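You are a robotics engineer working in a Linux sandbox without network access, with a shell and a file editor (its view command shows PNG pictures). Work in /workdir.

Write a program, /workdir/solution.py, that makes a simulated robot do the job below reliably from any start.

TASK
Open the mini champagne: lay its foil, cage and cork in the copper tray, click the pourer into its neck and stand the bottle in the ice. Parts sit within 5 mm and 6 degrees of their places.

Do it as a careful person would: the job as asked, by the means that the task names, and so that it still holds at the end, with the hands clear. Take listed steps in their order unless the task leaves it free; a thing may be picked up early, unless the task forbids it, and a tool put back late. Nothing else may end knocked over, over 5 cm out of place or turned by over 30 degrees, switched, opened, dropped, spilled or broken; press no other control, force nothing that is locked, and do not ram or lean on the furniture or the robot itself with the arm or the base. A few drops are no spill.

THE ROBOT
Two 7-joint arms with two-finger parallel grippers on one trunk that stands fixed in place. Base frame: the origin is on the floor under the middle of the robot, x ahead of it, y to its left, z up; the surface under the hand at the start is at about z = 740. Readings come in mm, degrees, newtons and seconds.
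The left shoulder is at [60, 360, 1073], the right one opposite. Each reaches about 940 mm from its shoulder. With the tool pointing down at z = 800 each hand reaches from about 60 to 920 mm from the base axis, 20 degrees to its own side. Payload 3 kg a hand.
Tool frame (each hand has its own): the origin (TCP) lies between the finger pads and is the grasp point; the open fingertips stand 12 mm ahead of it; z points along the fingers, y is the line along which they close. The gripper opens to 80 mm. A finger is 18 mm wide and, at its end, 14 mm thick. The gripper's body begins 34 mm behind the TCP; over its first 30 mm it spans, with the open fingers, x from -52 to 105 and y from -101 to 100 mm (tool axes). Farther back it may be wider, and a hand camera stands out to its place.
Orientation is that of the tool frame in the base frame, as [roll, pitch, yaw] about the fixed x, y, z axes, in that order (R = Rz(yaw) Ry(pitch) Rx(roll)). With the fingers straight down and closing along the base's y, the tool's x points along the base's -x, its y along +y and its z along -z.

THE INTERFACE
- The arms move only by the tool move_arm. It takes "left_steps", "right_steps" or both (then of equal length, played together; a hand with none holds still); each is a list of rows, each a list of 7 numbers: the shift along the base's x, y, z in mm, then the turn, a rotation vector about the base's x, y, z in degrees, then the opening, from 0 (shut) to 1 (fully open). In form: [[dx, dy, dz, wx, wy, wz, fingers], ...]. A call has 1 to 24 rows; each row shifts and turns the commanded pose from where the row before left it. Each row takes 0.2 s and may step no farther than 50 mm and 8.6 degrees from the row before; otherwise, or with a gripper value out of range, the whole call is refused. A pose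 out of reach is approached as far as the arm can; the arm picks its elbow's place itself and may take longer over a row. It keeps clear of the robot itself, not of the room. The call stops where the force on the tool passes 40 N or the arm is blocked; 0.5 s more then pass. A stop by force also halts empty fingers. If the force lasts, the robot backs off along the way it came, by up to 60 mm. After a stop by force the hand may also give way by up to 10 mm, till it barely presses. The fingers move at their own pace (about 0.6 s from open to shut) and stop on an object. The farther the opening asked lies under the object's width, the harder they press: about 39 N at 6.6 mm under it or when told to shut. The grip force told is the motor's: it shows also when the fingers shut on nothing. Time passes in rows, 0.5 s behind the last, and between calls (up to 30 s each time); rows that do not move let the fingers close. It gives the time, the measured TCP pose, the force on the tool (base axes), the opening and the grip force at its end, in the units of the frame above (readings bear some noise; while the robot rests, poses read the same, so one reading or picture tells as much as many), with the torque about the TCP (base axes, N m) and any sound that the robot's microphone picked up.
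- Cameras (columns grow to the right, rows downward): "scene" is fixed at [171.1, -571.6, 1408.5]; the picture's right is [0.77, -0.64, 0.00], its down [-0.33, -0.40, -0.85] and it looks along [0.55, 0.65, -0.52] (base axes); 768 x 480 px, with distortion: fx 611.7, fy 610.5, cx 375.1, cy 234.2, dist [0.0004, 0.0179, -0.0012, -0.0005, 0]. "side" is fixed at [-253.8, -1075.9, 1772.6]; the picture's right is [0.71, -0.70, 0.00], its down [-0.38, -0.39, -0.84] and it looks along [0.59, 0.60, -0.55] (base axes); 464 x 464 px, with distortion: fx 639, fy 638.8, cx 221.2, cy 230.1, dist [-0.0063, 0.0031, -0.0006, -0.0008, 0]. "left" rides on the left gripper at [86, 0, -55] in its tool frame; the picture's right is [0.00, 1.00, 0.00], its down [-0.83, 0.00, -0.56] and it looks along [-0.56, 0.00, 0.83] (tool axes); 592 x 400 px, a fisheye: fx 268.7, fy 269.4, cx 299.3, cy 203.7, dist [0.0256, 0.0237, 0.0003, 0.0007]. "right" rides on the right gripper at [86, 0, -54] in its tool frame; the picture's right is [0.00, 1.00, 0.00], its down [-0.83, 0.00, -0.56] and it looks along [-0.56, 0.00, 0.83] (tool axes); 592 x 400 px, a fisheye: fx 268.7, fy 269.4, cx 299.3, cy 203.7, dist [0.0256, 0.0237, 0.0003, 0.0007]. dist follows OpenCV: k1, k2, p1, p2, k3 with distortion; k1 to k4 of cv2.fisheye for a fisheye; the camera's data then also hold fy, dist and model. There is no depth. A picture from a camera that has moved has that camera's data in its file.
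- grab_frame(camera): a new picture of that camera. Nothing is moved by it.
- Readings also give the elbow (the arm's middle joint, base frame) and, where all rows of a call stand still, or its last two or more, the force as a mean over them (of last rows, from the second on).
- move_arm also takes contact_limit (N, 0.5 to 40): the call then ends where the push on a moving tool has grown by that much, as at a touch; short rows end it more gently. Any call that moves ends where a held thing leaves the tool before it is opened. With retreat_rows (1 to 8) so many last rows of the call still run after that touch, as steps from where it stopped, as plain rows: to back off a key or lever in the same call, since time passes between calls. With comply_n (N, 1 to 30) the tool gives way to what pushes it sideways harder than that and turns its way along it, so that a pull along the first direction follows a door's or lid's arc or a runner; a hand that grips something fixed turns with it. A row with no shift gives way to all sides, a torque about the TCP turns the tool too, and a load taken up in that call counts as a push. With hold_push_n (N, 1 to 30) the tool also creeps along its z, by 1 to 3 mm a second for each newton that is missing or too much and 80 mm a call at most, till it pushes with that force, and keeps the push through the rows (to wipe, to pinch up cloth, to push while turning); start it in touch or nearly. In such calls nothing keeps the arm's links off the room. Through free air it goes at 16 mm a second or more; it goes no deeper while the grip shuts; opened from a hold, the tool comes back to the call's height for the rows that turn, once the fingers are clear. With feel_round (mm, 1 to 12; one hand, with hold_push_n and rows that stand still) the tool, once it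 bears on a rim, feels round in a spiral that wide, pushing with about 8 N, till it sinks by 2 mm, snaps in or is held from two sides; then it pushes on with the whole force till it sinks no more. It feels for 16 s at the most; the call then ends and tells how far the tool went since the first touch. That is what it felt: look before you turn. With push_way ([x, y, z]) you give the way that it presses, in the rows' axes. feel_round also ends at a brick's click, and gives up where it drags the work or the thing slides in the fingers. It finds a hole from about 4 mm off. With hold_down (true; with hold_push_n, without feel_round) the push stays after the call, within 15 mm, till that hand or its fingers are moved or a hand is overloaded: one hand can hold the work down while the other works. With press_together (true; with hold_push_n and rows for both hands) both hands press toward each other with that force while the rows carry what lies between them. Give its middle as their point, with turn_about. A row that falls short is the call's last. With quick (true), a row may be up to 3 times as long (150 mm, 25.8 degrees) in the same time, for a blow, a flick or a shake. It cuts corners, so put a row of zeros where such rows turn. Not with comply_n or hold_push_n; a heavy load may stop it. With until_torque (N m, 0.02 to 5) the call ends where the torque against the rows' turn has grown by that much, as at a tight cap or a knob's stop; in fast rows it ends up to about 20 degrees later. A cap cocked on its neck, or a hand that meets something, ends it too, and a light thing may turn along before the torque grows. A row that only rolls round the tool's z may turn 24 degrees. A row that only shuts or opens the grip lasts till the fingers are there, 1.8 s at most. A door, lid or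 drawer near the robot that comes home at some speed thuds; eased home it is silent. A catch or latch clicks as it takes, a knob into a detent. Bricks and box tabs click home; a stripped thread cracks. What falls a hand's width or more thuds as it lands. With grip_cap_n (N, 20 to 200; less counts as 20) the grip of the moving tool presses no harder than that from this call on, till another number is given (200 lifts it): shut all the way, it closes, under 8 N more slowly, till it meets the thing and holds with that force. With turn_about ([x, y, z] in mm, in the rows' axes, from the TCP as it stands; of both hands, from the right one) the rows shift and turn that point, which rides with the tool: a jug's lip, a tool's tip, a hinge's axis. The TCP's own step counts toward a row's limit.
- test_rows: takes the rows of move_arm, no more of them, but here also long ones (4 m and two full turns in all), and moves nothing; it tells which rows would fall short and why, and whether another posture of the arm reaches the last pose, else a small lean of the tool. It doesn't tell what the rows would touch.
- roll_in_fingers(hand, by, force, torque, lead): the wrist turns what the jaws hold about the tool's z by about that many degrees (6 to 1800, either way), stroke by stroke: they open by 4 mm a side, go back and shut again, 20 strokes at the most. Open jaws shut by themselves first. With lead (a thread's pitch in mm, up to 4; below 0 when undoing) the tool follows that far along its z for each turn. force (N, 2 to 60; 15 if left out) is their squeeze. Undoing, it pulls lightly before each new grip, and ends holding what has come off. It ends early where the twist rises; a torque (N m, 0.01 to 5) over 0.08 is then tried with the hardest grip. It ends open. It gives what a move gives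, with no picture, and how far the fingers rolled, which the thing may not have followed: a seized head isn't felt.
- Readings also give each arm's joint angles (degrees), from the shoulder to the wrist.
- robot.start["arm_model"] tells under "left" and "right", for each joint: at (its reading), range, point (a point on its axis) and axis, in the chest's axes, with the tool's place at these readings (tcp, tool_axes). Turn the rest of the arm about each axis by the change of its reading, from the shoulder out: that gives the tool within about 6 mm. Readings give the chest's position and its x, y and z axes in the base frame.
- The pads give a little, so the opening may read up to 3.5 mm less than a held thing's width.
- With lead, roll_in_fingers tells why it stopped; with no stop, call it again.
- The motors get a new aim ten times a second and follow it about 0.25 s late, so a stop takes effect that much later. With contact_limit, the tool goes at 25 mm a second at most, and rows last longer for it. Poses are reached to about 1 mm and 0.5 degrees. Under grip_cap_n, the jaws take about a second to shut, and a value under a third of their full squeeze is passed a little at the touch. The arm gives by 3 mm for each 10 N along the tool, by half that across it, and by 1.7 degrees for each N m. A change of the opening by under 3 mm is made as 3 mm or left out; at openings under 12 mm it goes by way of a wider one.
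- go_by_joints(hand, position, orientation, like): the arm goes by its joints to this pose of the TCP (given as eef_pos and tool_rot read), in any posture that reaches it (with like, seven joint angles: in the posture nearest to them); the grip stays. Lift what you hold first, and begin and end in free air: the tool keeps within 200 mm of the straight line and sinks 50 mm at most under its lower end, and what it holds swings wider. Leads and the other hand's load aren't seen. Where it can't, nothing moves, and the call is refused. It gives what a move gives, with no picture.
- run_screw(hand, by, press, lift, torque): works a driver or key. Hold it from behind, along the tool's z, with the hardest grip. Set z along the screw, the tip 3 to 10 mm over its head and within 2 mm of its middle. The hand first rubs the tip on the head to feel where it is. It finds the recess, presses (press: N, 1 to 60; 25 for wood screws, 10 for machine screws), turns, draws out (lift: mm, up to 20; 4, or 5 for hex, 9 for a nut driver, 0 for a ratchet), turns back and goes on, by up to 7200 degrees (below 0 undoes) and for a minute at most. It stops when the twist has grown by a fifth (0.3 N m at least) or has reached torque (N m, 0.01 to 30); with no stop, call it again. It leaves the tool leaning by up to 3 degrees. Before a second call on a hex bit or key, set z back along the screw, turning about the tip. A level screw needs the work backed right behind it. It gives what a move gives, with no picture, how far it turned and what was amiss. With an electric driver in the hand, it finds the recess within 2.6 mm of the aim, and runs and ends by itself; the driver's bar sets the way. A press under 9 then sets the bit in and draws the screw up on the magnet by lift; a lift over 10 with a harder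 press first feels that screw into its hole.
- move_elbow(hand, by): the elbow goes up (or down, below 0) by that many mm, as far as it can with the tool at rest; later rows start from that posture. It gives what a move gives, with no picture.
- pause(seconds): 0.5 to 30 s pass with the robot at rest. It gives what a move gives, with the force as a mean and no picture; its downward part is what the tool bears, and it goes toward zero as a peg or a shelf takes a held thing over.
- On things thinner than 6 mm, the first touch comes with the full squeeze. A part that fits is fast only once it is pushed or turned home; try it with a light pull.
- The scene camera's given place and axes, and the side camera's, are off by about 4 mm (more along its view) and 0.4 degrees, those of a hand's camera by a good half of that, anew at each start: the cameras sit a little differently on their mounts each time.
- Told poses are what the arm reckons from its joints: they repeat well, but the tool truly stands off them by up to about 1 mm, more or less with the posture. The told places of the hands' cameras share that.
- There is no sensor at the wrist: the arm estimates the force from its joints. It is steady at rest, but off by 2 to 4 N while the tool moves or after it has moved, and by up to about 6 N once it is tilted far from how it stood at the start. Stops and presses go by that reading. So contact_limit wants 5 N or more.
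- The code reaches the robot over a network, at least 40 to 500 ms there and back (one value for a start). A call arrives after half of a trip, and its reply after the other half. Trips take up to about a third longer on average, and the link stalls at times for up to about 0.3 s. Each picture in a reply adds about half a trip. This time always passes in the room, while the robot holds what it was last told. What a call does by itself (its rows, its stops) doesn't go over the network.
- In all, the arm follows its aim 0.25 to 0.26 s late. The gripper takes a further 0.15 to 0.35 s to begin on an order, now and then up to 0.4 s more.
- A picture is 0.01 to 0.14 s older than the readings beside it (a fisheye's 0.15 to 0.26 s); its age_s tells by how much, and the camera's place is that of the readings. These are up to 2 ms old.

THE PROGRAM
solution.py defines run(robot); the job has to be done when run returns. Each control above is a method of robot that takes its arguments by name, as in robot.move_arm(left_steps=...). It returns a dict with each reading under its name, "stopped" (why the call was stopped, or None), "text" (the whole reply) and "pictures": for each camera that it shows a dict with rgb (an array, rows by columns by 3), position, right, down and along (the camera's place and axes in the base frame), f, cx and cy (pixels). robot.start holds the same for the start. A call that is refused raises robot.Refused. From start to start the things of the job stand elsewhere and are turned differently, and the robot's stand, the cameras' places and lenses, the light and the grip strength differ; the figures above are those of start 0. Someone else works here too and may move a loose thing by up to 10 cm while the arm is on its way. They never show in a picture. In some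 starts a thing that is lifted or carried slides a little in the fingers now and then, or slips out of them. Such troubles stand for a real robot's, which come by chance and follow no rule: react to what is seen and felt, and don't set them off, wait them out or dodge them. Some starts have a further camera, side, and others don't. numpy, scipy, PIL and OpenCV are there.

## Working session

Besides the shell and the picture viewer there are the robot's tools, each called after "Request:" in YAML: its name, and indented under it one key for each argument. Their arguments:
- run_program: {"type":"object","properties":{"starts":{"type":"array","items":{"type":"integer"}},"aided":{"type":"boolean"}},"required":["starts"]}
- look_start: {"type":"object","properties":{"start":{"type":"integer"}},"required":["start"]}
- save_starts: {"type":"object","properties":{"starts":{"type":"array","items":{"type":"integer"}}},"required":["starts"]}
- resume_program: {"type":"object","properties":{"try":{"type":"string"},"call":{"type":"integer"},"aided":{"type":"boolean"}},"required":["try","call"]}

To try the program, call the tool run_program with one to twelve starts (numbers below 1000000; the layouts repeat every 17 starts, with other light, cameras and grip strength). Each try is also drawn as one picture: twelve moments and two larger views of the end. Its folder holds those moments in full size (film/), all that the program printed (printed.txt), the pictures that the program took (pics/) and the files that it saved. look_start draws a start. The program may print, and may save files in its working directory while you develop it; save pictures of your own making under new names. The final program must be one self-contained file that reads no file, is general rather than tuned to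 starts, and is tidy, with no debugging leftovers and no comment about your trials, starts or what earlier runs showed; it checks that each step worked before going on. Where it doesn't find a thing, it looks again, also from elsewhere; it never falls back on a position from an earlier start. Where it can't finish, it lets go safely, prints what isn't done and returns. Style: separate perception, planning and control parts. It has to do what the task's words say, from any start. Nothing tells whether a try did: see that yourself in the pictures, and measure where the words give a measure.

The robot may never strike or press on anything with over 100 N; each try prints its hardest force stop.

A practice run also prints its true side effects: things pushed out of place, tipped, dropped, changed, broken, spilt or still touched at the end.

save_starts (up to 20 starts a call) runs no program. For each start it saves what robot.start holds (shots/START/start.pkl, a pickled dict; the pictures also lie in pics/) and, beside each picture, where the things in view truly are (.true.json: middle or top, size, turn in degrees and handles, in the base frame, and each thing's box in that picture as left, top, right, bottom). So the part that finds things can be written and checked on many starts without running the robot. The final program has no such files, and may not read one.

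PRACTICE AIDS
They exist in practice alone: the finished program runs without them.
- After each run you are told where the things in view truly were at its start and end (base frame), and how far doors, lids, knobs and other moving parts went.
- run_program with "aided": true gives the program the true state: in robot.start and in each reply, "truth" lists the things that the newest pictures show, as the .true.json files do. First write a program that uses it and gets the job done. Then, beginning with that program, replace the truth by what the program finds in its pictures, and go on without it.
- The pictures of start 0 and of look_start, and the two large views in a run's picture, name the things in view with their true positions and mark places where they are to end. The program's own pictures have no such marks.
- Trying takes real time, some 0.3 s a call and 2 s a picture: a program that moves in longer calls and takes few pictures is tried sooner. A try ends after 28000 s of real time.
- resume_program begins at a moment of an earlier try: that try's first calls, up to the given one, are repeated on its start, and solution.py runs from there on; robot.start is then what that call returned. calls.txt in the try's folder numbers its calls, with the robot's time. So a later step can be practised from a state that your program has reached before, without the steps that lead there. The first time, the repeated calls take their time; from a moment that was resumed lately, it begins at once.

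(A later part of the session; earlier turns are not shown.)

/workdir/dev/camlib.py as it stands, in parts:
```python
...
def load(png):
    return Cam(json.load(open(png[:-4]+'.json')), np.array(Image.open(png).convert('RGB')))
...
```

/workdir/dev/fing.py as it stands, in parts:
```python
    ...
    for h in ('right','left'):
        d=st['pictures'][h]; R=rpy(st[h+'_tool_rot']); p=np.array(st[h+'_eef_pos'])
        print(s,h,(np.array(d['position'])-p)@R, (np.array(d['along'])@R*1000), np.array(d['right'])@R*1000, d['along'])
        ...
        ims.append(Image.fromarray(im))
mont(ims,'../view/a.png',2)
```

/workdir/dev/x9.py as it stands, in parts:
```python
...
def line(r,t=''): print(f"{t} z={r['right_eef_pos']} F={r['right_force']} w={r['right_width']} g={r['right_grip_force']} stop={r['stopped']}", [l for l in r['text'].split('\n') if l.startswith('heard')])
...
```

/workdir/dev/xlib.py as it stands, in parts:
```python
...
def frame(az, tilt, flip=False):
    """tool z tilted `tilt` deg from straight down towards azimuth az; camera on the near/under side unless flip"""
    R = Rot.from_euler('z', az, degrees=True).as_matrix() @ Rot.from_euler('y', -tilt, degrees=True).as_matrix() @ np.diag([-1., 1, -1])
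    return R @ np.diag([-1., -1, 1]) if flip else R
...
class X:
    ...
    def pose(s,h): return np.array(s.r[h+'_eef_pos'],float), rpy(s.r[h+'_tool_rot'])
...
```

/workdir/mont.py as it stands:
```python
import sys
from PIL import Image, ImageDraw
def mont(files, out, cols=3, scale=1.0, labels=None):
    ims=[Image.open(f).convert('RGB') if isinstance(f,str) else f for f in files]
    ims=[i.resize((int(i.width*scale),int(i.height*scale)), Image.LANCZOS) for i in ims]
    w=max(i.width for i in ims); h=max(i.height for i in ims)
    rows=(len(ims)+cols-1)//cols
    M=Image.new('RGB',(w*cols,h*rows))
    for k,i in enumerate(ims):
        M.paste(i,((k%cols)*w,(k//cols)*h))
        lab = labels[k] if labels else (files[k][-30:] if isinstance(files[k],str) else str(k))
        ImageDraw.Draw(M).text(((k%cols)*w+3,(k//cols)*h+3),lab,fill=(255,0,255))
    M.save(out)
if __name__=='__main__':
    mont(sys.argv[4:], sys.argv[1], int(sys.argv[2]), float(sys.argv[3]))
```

View /workdir/view/a.png

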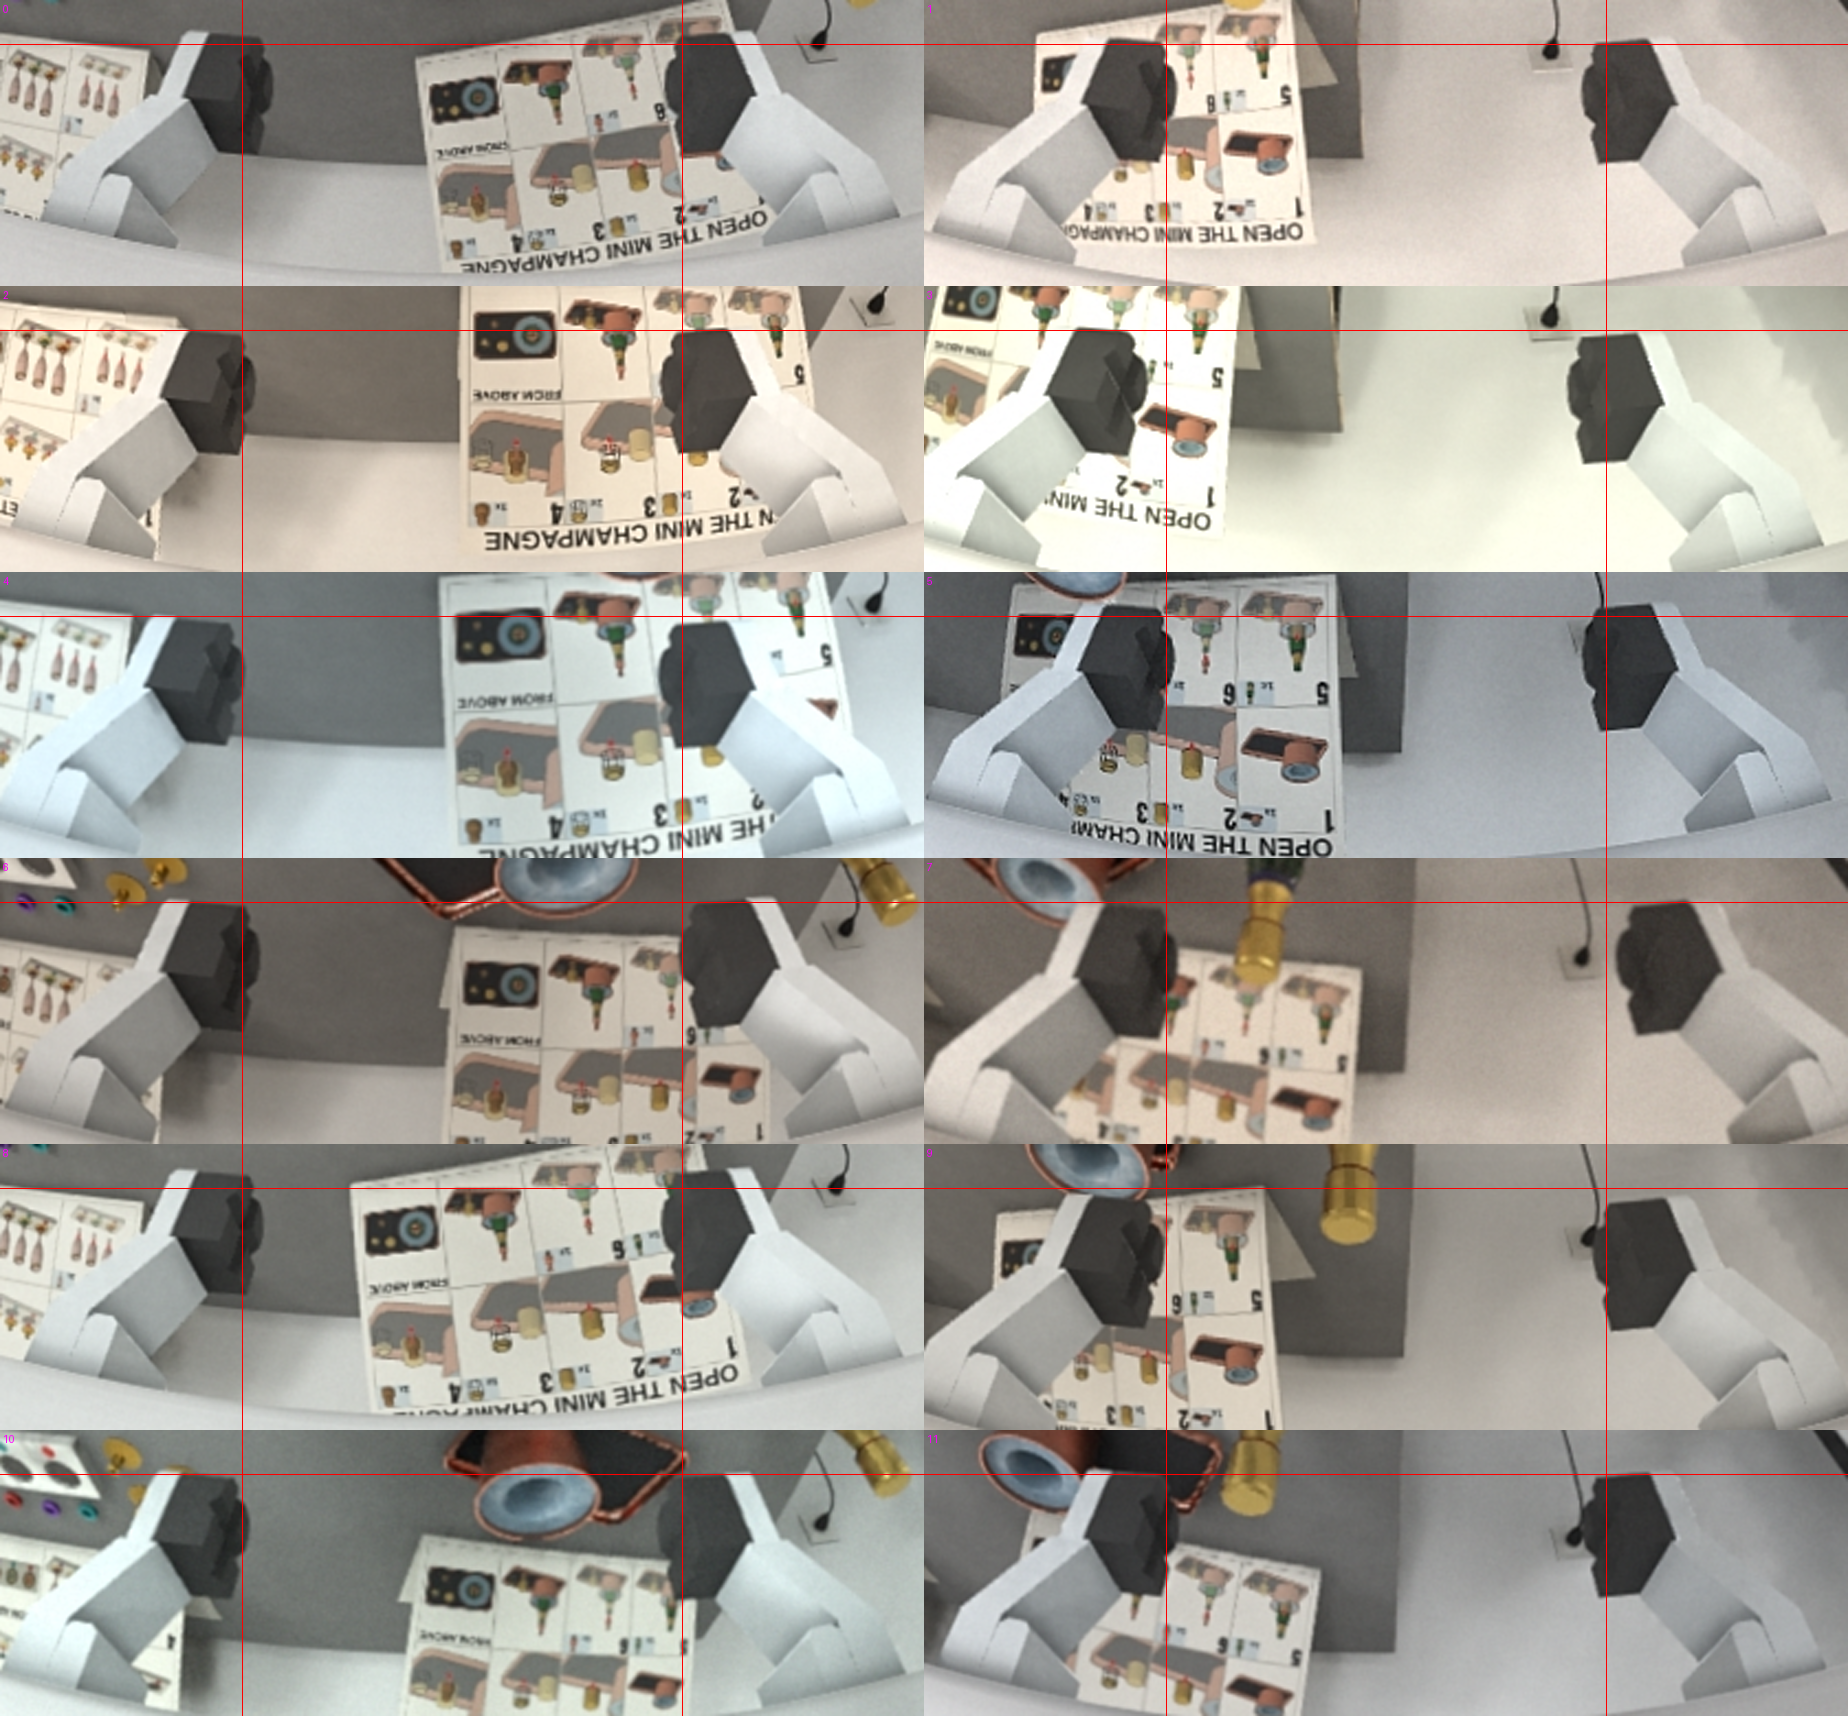

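```bash
mkdir -p /workdir/src; cd /workdir/src; cat > a_base.py <<'E'
"""Opens a mini champagne: foil, cage and cork go to their places in the tray, the pourer is
clicked into the neck, and the bottle is stood in the ice.

Lengths are in mm, angles in degrees, forces in newtons; places are in the robot's base frame.
"""
from dataclasses import dataclass, field, replace

import cv2
import numpy as np
from scipy.ndimage import gaussian_filter1d
from scipy.spatial.transform import Rotation

# ======================================================================================
# Geometry
# ======================================================================================

EX, EY, UP = np.eye(3)


def unit(v):
    return v / np.maximum(np.linalg.norm(v, axis=-1, keepdims=True), 1e-9)


def wrap(angle):
    return (angle + 180) % 360 - 180


def turn(vector):
    """Rotation matrices of rotation vectors."""
    vector = np.asarray(vector, float)
    flat = Rotation.from_rotvec(vector.reshape(-1, 3), degrees=True).as_matrix()
    return flat.reshape(vector.shape + (3,))


def turn_of(matrix):
    """Rotation vectors of rotation matrices."""
    return Rotation.from_matrix(matrix.reshape(-1, 3, 3)).as_rotvec(degrees=True).reshape(matrix.shape[:-1])


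def about(axis, angle):
    return turn(np.multiply.outer(angle, axis))


def bearing(v):
    return np.degrees(np.arctan2(v[..., 1], v[..., 0]))


def towards(angle):
    return about(UP, angle)[..., 0]


def angle_between(a, b):
    return np.degrees(np.arccos(np.clip(np.sum(a * b, -1), -1, 1)))


def level_distance(a, b):
    return np.linalg.norm((np.asarray(a) - b)[..., :2], axis=-1)


def lattice(*axes):
    """All combinations of the values given for each axis, one to a row."""
    return np.stack(np.meshgrid(*axes, indexing='ij'), -1).reshape(-1, len(axes)).astype(float)


class Pose:
    """A place with axes (the columns of `axes`), or a stack of them."""

    def __init__(self, at=(0, 0, 0), axes=np.eye(3)):
        at, axes = np.asarray(at, float), np.asarray(axes, float)
        stack = np.broadcast_shapes(at.shape[:-1], axes.shape[:-2])
        self.at = np.broadcast_to(at, stack + (3,))
        self.axes = np.broadcast_to(axes, stack + (3, 3))

    def __getitem__(self, index):
        return Pose(self.at[index], self.axes[index])

    def __len__(self):
        return len(self.at)

    def __matmul__(self, other):
        return Pose(self.at + (self.axes @ other.at[..., None])[..., 0], self.axes @ other.axes)

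    def inverse(self):
        back = np.swapaxes(self.axes, -1, -2)
        return Pose(-(back @ self.at[..., None])[..., 0], back)

    def shifted(self, by):
        return Pose(self.at + by, self.axes)

    def place(self, points):
        """Rows of local points in the outer frame."""
        return points @ np.swapaxes(self.axes, -1, -2) + self.at[..., None, :]

    def local(self, points):
        """Outer points in this (single) pose's frame."""
        return (points - self.at) @ self.axes

    def blend(self, goal, share):
        """The pose that lies `share` of the way to `goal`."""
        share = np.asarray(share)[..., None]
        swing = turn_of(goal.axes @ np.swapaxes(self.axes, -1, -2))
        return Pose(self.at + share * (goal.at - self.at), turn(share * swing) @ self.axes)

    @property
    def z(self):
        return self.axes[..., 2]

    @property
    def yaw(self):
        return bearing(self.axes[..., 0])


def stack_poses(poses):
    return Pose([p.at for p in poses], [p.axes for p in poses])

E
cat > /workdir/dev/fit0.py <<'E'
# first draft of View + edge fit, used to build the finger and tray models
import sys,pickle,json; sys.path.insert(0,'/workdir/src'); sys.path.insert(0,'/workdir')
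from a_base import *
from PIL import Image
from mont import mont
np.set_printoptions(precision=2,suppress=True,linewidth=200)
class View:
    def __init__(s,d):
        u,_,vt=np.linalg.svd(np.array([d['right'],d['down'],d['along']],float).T)
        s.pose=Pose(d['position'],u@vt); s.f=np.array([d['f'],d['fy']]); s.c=np.array([d['cx'],d['cy']]); s.k=d['dist']
        s.rgb=np.asarray(d['rgb']); s.image=s.rgb.astype(np.float32)/128
    def project(s,P):
        q=s.pose.local(P); r=np.hypot(q[...,0],q[...,1])+1e-9; t=np.arctan2(r,q[...,2]); t2=t*t; k=s.k
        return q[...,:2]*(t*(1+t2*(k[0]+t2*(k[1]+t2*(k[2]+t2*k[3]))))/r)[...,None]*s.f+s.c
    def ray(s,uv):
        a=(np.array(uv,float)-s.c)/s.f; d=np.linalg.norm(a,axis=-1); ts=np.linspace(0,1.5,3000); k=s.k; t2=ts*ts
        t=np.interp(d,ts*(1+t2*(k[0]+t2*(k[1]+t2*(k[2]+t2*k[3])))),ts)
        return np.concatenate([a*(np.sin(t)/d)[...,None],np.cos(t)[...,None]],-1)@s.pose.axes.T
def tool(st,h): return Pose(st[h+'_eef_pos'],Rotation.from_euler('xyz',st[h+'_tool_rot'],degrees=True).as_matrix())
def start(s): return pickle.load(open(f'/workdir/shots/{s}/start.pkl','rb'))
E
cd /workdir/dev; cat > f1.py <<'E'
from fit0 import *
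ims=[]
st=start(2); v=View(st['pictures']['left']); print(st['pictures']['left']['f'],start(4)['pictures']['left']['f'])
for x0 in (140,370):
    im=cv2.resize(v.rgb[265:345,x0:x0+80],None,fx=11,fy=11,interpolation=cv2.INTER_CUBIC); im=(255*(im/255)**.7).astype(np.uint8)
    for k in range(0,80,10):
        cv2.line(im,(k*11+5,0),(k*11+5,880),(255,0,0),1); cv2.putText(im,str(x0+k),(k*11+7,12),0,.45,(255,0,0)); cv2.line(im,(0,k*11+5),(880,k*11+5),(255,0,0),1); cv2.putText(im,str(265+k),(0,k*11+18),0,.45,(255,0,0))
    ims.append(Image.fromarray(im))
mont(ims,'../view/a.png',2)
E
python3 f1.py
```

```text
268.7 268.7
```

View /workdir/view/a.png

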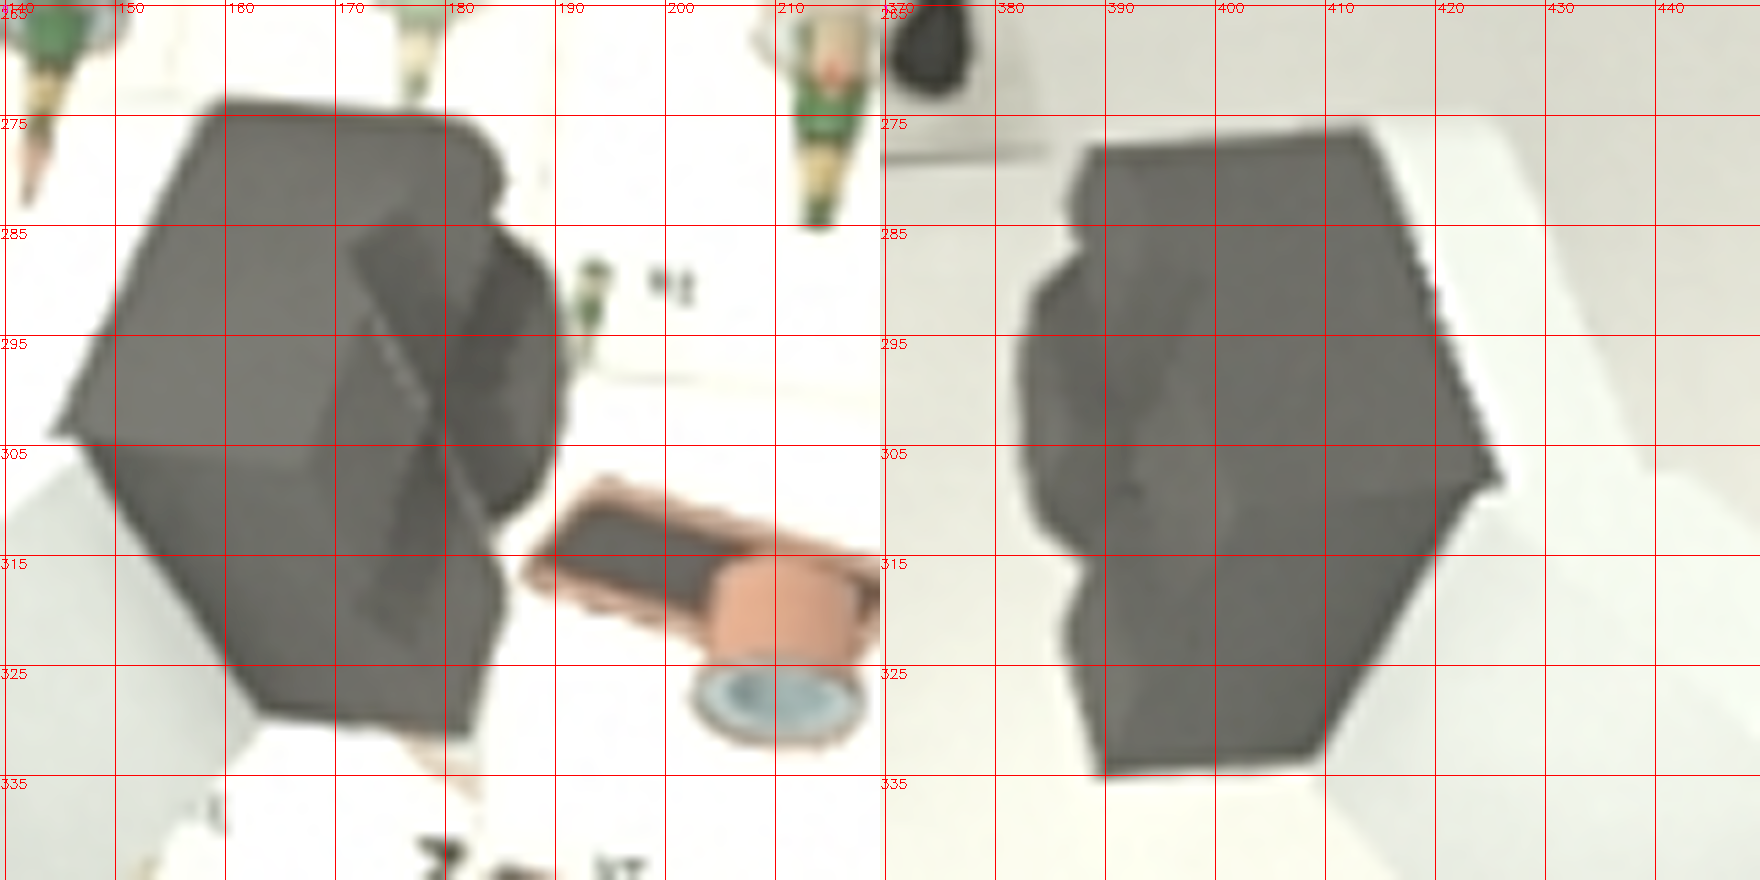

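```bash
cd /workdir/dev; cat >> fit0.py <<'E'
def sample(img,uv):
    uv=uv.astype(np.float32); sh=uv.shape[:-1]; uv=uv.reshape(sh[0],-1,2)
    return cv2.remap(img,uv[...,0],uv[...,1],cv2.INTER_LINEAR,borderMode=cv2.BORDER_REPLICATE).reshape(sh+img.shape[2:])
def nudge(pose,d,frame,pivot):
    R=turn(frame@d[3:]); c=pose.at+pose.axes@pivot
    return Pose(c+R@(pose.at-c)+frame@d[:3],R@pose.axes)
def fit(outline,pose0,views,spread,frame=np.eye(3),pivot=np.zeros(3),blurs=(6,3,1.5,.8),polar=0,ret=False):
    d=np.zeros(6); spread=np.array(spread,float)
    for blur in blurs:
        pose=nudge(pose0,d,frame,pivot); offs=np.arange(-3*blur-3,3*blur+3.1,.5); Js=[];Rs=[]
        for v in views:
            P,T=outline(pose,v); uv=v.project(pose.place(P)); t=unit(v.project(pose.place(P+.2*T))-uv); n=np.c_[t[:,1],-t[:,0]]
            Js.append(np.stack([((v.project(nudge(pose0,d+.1*e,frame,pivot).place(P))-uv)*n).sum(1)/.1 for e in np.eye(6)],1))
            g=gaussian_filter1d(sample(v.image,uv[:,None]+offs[:,None]*n[:,None]),2*max(.7,blur/3),axis=1,order=1)*2
            r=np.linalg.norm(g,axis=2) if not polar else np.maximum(0,polar*g.sum(2))/1.7
            Rs.append((r/(r.max(1,keepdims=True)+.03))**2)
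        J=np.concatenate(Js); Rr=np.concatenate(Rs); e=np.zeros(6)
        for _ in range(12):
            w=Rr*np.exp(-.5*((offs-(J@e)[:,None])/blur)**2); m=w.sum(1); s=(w@offs)/(m+1e-9); k=m/(m+.6)/blur**2
            e=np.linalg.solve(J.T@(J*k[:,None])+np.diag(spread**-2),J.T@(k*s)-d/spread**2)
        d=d+e
    if ret: return nudge(pose0,d,frame,pivot),d,s-J@e,m
    return nudge(pose0,d,frame,pivot),d,np.mean(m/(m+.6))
def polyline(pts,step):
    pts=np.array(pts,float); P=[];T=[]
    for a,b in zip(pts[:-1],pts[1:]):
        L=np.linalg.norm(b-a); n=max(1,int(L/step)); P+= [a+(b-a)*(i+.5)/n for i in range(n)]; T+=[(b-a)/L]*n
    return np.array(P),np.array(T)
def draw(v,P,s=3,box=None,col=(0,255,0)):
    im=cv2.resize(v.rgb,None,fx=s,fy=s,interpolation=cv2.INTER_CUBIC); uv=(v.project(P)+.5)*s-.5
    for u in uv: cv2.circle(im,(int(round(u[0])),int(round(u[1]))),1,col,-1)
    if box is None: lo=np.maximum(uv.min(0)-25,0).astype(int); hi=(uv.max(0)+25).astype(int); im=im[lo[1]:hi[1],lo[0]:hi[0]]
    return Image.fromarray(im)
E
cat > f2.py <<'E'
from fit0 import *
def pad(m,w):
    a,z1,z0,t,t2=m; P=[];T=[];I=[]
    for sg in (1,-1):
        segs=[((a,w+2,z1),(a,w+t-1,z1)),((a,w+t,z1-1),(a,w+t,z0+1.5)),((a-2,w+t2,z0),(-a+1,w+t2,z0)),((-a,w+t2-1,z0),(-a,w+1.5,z0))]
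        for i,sq in enumerate(segs):
            p,q=polyline(np.array(sq)*[1,sg,1],.8); P.append(p);T.append(q*sg);I+= [i+(4 if sg<0 else 0)]*len(p)
    return np.concatenate(P),np.concatenate(T),np.array(I)
data=[]
for s in range(77):
    st=start(s)
    for h in ('left','right'): data.append((s,h,View(st['pictures'][h]),tool(st,h),st[h+'_width']/2))
m=np.array([8.8,9,-9,8.5,8.0])
for it in range(5):
    D=[];Rz=[];Q=[]
    for s,h,v,T,w in data:
        P,Tn,I=pad(m,40)
        p,d,res,mass=fit(lambda *_:(P,Tn),T,[v],[3,3,3,.25,.25,.25],T.axes,T.local(v.pose.at),blurs=(10,6,3,1.5,.8),polar=1,ret=True)
        D.append(d); k=mass/(mass+.6); Rz.append([np.sum(res[I==i]*k[I==i])/np.sum(k[I==i]) for i in range(8)]); Q.append(k.mean())
    D=np.array(D); Rz=np.array(Rz); Q=np.array(Q)
    print(m,'mean',D.mean(0),'L',D[::2].mean(0)[:3],'R',D[1::2].mean(0)[:3],'sd',D.std(0),'\n res',Rz.mean(0),Rz.std(0),'q',Q.min(),Q.mean())
    r=(Rz.mean(0)[:4]+Rz.mean(0)[4:])/2
    # adjust shape by residuals (px -> mm), keeping a
    def pred(m2,sh=np.zeros(3)):
        P0,T0,I=pad(m,40); P1,_,I1=pad(m2,40); out=[]
        for i in range(4):
            a=P0[I==i].mean(0); b=P1[I1==i].mean(0)+sh; uv=v.project(T.place(np.array([a,a+.2*T0[I==i][0],b]))); t=unit(uv[1]-uv[0]); out.append((uv[2]-uv[0])@[t[1],-t[0]])
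        return np.array(out)
    A=np.stack([pred(m+.1*e)/.1 for e in np.eye(5)],1)
    m=m+np.linalg.lstsq(A[:,1:],r+pred(m,D.mean(0)[:3]*[1,0,1]),rcond=None)[0]@np.eye(5)[1:]
ims=[]
for j in np.argsort(Q)[[0,1,2,3,50,100]]:
    s,h,v,T,w=data[j]; ims.append(draw(v,nudge(T,D[j],T.axes,T.local(v.pose.at)).place(P))); print(s,h,D[j],Q[j])
mont(ims,'../view/a.png',2)
E
python3 f2.py
```

```text
[ 8.8  9.  -9.   8.5  8. ] mean [ 1.46 -0.15  3.26  0.01 -0.01 -0.  ] L [ 1.39 -0.14  2.84] R [ 1.54 -0.16  3.67] sd [2.23 1.68 2.45 0.1  0.03 0.08] 
 res [ 0.03  0.04 -0.07  0.16  0.02  0.06 -0.09   nan] [0.7  0.05 0.06 0.2  0.81 0.04 0.04  nan] q 0.5674070591943716 0.6865988997658806/workdir/dev/f2.py:19: RuntimeWarning: invalid value encountered in scalar divide
  D.append(d); k=mass/(mass+.6); Rz.append([np.sum(res[I==i]*k[I==i])/np.sum(k[I==i]) for i in range(8)]); Q.append(k.mean())
Traceback (most recent call last):
  File "/workdir/dev/f2.py", line 17, in <module>
    P,Tn,I=pad(m,40)
           ~~~^^^^^^
  File "/workdir/dev/f2.py", line 7, in pad
    p,q=polyline(np.array(sq)*[1,sg,1],.8); P.append(p);T.append(q*sg);I+= [i+(4 if sg<0 else 0)]*len(p)
        ~~~~~~~~^^^^^^^^^^^^^^^^^^^^^^^^^^
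  File "/workdir/dev/fit0.py", line 47, in polyline
    L=np.linalg.norm(b-a); n=max(1,int(L/step)); P+= [a+(b-a)*(i+.5)/n for i in range(n)]; T+=[(b-a)/L]*n
                                   ~~~^^^^^^^^
ValueError: cannot convert float NaN to integer
```

View /workdir/view/a.png

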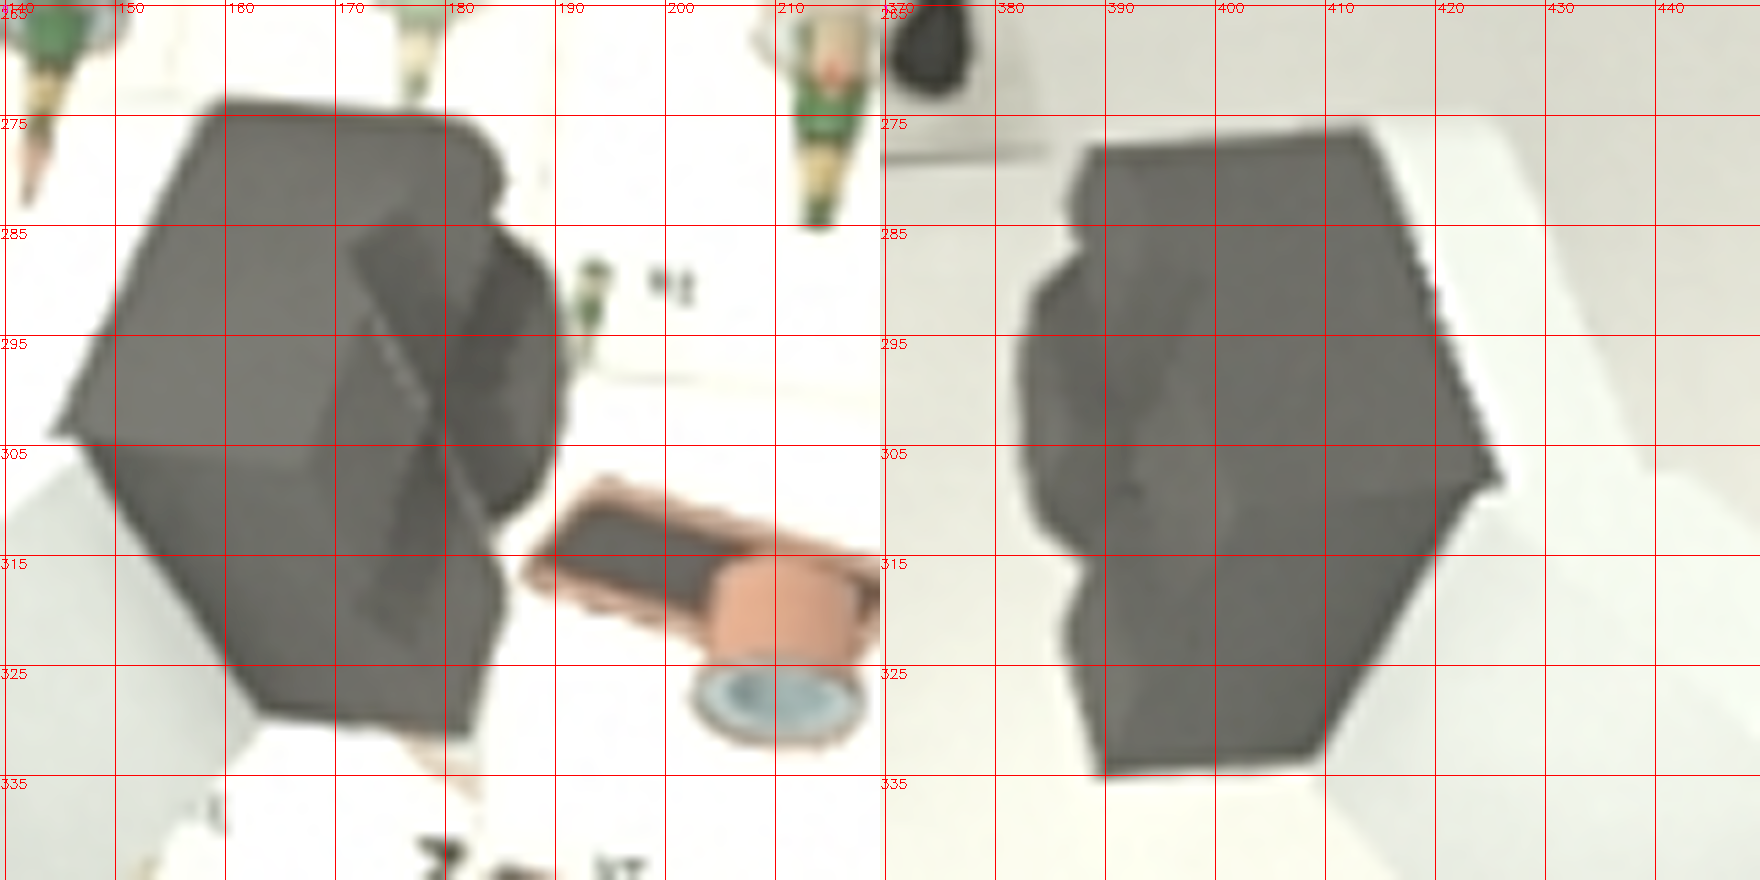

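```bash
cd /workdir/dev; sed -i 's#/np.sum(k\[I==i\]) for#/(np.sum(k[I==i])+1e-6) for#; s#m=np.array(\[8.8,9,-9,8.5,8.0\])#m=np.array([8.8,12,-6,8.5,8.0])#' f2.py; python3 f2.py
```

```text
[ 8.8 12.  -6.   8.5  8. ] mean [ 1.49 -0.15  0.3   0.01 -0.04 -0.  ] L [ 1.42 -0.14 -0.11] R [ 1.57 -0.16  0.72] sd [2.23 1.68 2.45 0.1  0.03 0.08] 
 res [ 0.03  0.04 -0.07  0.17  0.    0.06 -0.08  0.19] [0.7  0.05 0.06 0.2  0.76 0.04 0.04 0.24] q 0.5665362871184296 0.6865462817336322
[ 8.8  13.62 -5.    9.48  8.65] mean [ 0.02 -0.15 -0.    0.01 -0.04 -0.01] L [-0.05 -0.14 -0.41] R [ 0.09 -0.16  0.41] sd [2.28 1.71 2.48 0.11 0.03 0.08] 
 res [ 0.1   0.02 -0.03  0.06 -0.02  0.03 -0.05  0.09] [0.56 0.06 0.07 0.16 0.63 0.04 0.05 0.24] q 0.5574080506871144 0.6701479656810462
[ 8.8  13.66 -5.03  9.5   8.6 ] mean [-0.01 -0.15 -0.01  0.01 -0.04 -0.01] L [-0.08 -0.14 -0.42] R [ 0.06 -0.16  0.4 ] sd [2.28 1.71 2.48 0.11 0.03 0.08] 
 res [ 0.1   0.   -0.01  0.02 -0.02  0.02 -0.03  0.05] [0.57 0.06 0.07 0.13 0.66 0.04 0.05 0.25] q 0.5579314595611723 0.6702338770522113
[ 8.8  13.66 -5.06  9.5   8.57] mean [-0.   -0.15 -0.01  0.01 -0.03 -0.01] L [-0.07 -0.15 -0.42] R [ 0.07 -0.16  0.4 ] sd [2.28 1.71 2.48 0.11 0.03 0.08] 
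 res [ 0.1  -0.   -0.    0.01 -0.02  0.02 -0.02  0.03] [0.57 0.06 0.07 0.12 0.67 0.04 0.05 0.25] q 0.5579182188105866 0.6701249131813038
[ 8.8  13.67 -5.08  9.5   8.55] mean [-0.   -0.15 -0.    0.01 -0.03 -0.01] L [-0.07 -0.15 -0.41] R [ 0.07 -0.16  0.41] sd [2.28 1.71 2.48 0.11 0.03 0.09] 
 res [ 0.1  -0.01  0.   -0.   -0.02  0.01 -0.02  0.01] [0.57 0.06 0.07 0.12 0.69 0.04 0.05 0.25] q 0.5577209675502903 0.6699288922045685
73 right [ 0.32 -1.37  1.02  0.03 -0.07  0.01] 0.5577209675502903
56 right [-7.97  4.63  2.73  0.16 -0.03 -0.1 ] 0.565828450062191
5 right [-7.56  2.63  5.57  0.23 -0.01 -0.11] 0.584039881985625
22 right [ 3.11 -1.12 -1.2   0.16 -0.07 -0.02] 0.5949874635641244
21 right [-0.18  1.59  3.4   0.12 -0.   -0.16] 0.6607395355303934
37 right [-1.1   0.25 -1.32 -0.11 -0.06  0.06] 0.6755483017624194
```

View /workdir/view/a.png

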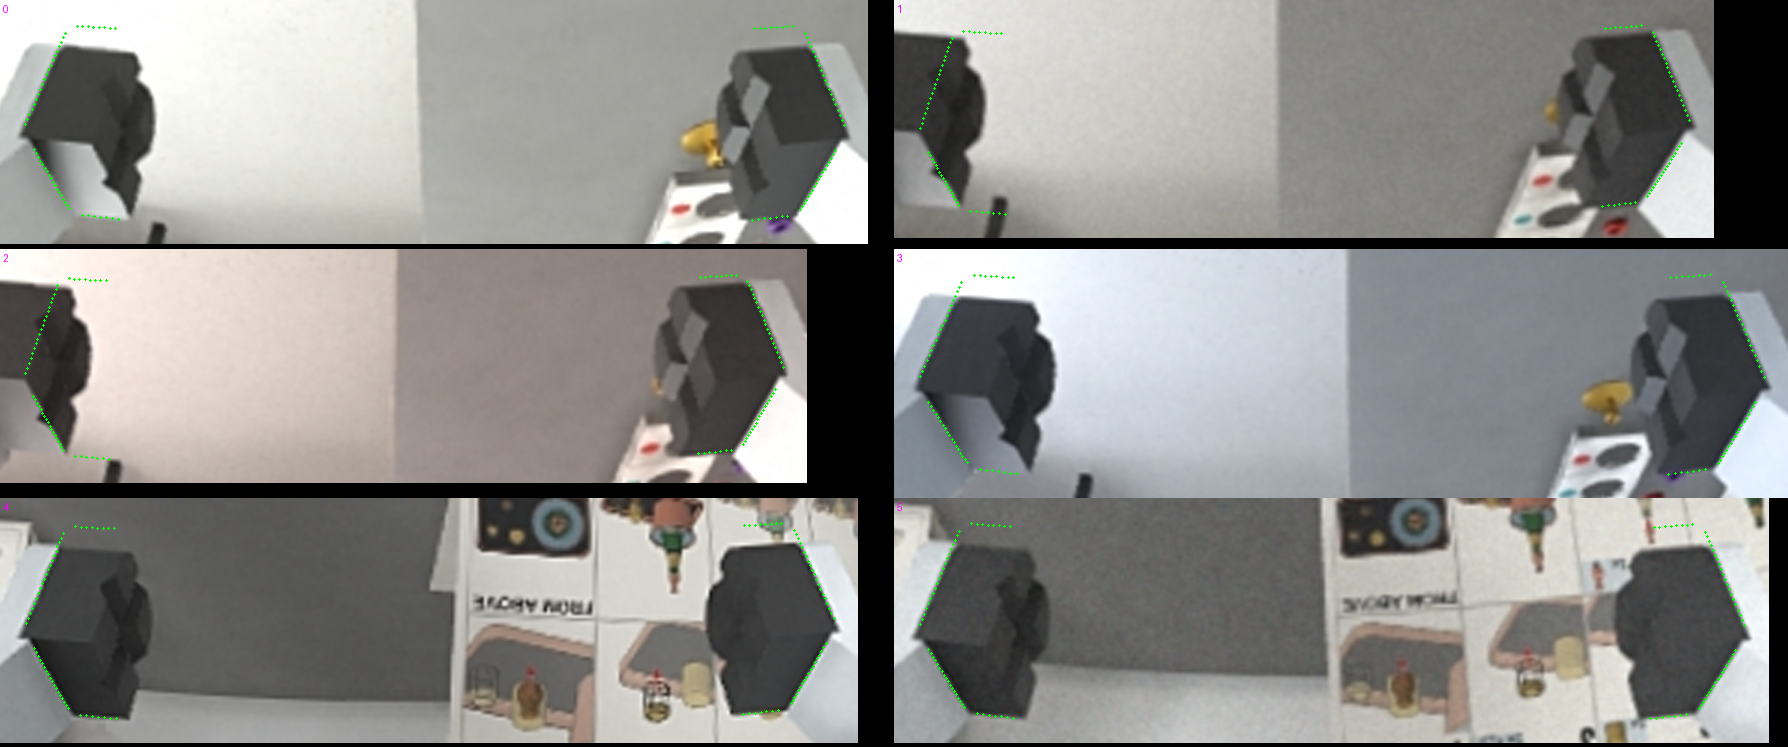

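```bash
cd /workdir/dev; python3 - <<'E'
s=open('f2.py').read()
s=s.replace("m=np.array([8.8,12,-6,8.5,8.0])","""def coarse(v,T,P,Tn):
    g=cv2.GaussianBlur(np.log(v.image.mean(2)+.1),(0,0),1.2)
    sh=lattice(*[np.arange(-8,8.1,1.)]*3); uv=v.project(T.place(P)); t=unit(v.project(T.place(P+.2*Tn))-uv); n=np.c_[t[:,1],-t[:,0]]
    u=v.project(T.place(P[::2]+sh[:,None]).reshape(len(sh),-1,3)); n=n[::2]
    sc=np.tanh((sample(g,u+2*n)-sample(g,u-2*n))/.5).mean(1)
    return sh[sc.argmax()]
m=np.array([8.8,10,-5,9.5,8.5])""")
s=s.replace("p,d,res,mass=fit(lambda *_:(P,Tn),T,[v],[3,3,3,.25,.25,.25],T.axes,T.local(v.pose.at),blurs=(10,6,3,1.5,.8),polar=1,ret=True)","c=coarse(v,T,P,Tn); p,d,res,mass=fit(lambda *_:(P+c,Tn),T,[v],[3,3,3,.2,.2,.2],T.axes,T.local(v.pose.at)+c,blurs=(2,1.5,.8),polar=1,ret=True); d[:3]+=c")
s=s.replace("range(5):\n    D=","range(3):\n    D=")
open('f2.py','w').write(s)
E
time python3 f2.py
```

```text
[ 8.8 10.  -5.   9.5  8.5] mean [ 0.15 -0.23 -0.24  0.01 -0.   -0.01] L [-0.04 -0.14 -0.6 ] R [ 0.34 -0.31  0.12] sd [2.1  1.7  2.45 0.1  0.02 0.07] 
 res [ 0.01 -0.01  0.01 -0.   -0.05  0.02 -0.02 -0.02] [0.07 0.03 0.03 0.22 0.16 0.04 0.04 0.32] q 0.6893335749569466 0.7952461820992375
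[ 8.8   9.88 -5.15  9.6   8.58] mean [ 0.   -0.23  0.    0.01 -0.   -0.01] L [-0.19 -0.14 -0.36] R [ 0.19 -0.31  0.36] sd [2.11 1.7  2.46 0.1  0.02 0.07] 
 res [ 0.02 -0.01  0.01  0.   -0.04  0.02 -0.01 -0.02] [0.08 0.03 0.03 0.22 0.15 0.04 0.04 0.32] q 0.6891535546506807 0.7952376731119082
[ 8.8   9.87 -5.15  9.6   8.58] mean [ 0.   -0.23  0.    0.01 -0.   -0.01] L [-0.19 -0.14 -0.36] R [ 0.19 -0.31  0.36] sd [2.11 1.7  2.46 0.1  0.02 0.07] 
 res [ 0.02 -0.01  0.01  0.01 -0.04  0.01 -0.01 -0.01] [0.08 0.03 0.03 0.21 0.15 0.04 0.04 0.32] q 0.6890772169308425 0.7952582292473372
56 right [ 0.18 -0.34 -1.52  0.03 -0.02 -0.  ] 0.6890772169308425
73 right [ 0.23 -1.42  1.09 -0.   -0.04  0.01] 0.6986726087098053
5 right [ 0.51 -2.25  1.    0.14 -0.01 -0.06] 0.7261131401483986
0 right [ 1.97  0.85 -3.64  0.1  -0.04 -0.02] 0.7388976618739841
29 left [ 0.85  1.08 -2.4  -0.07  0.    0.05] 0.7943875806383683
15 right [-0.29  0.6   1.93  0.05 -0.   -0.06] 0.8042235106564583
real	0m21.029s
user	0m18.624s
sys	0m2.900s
```

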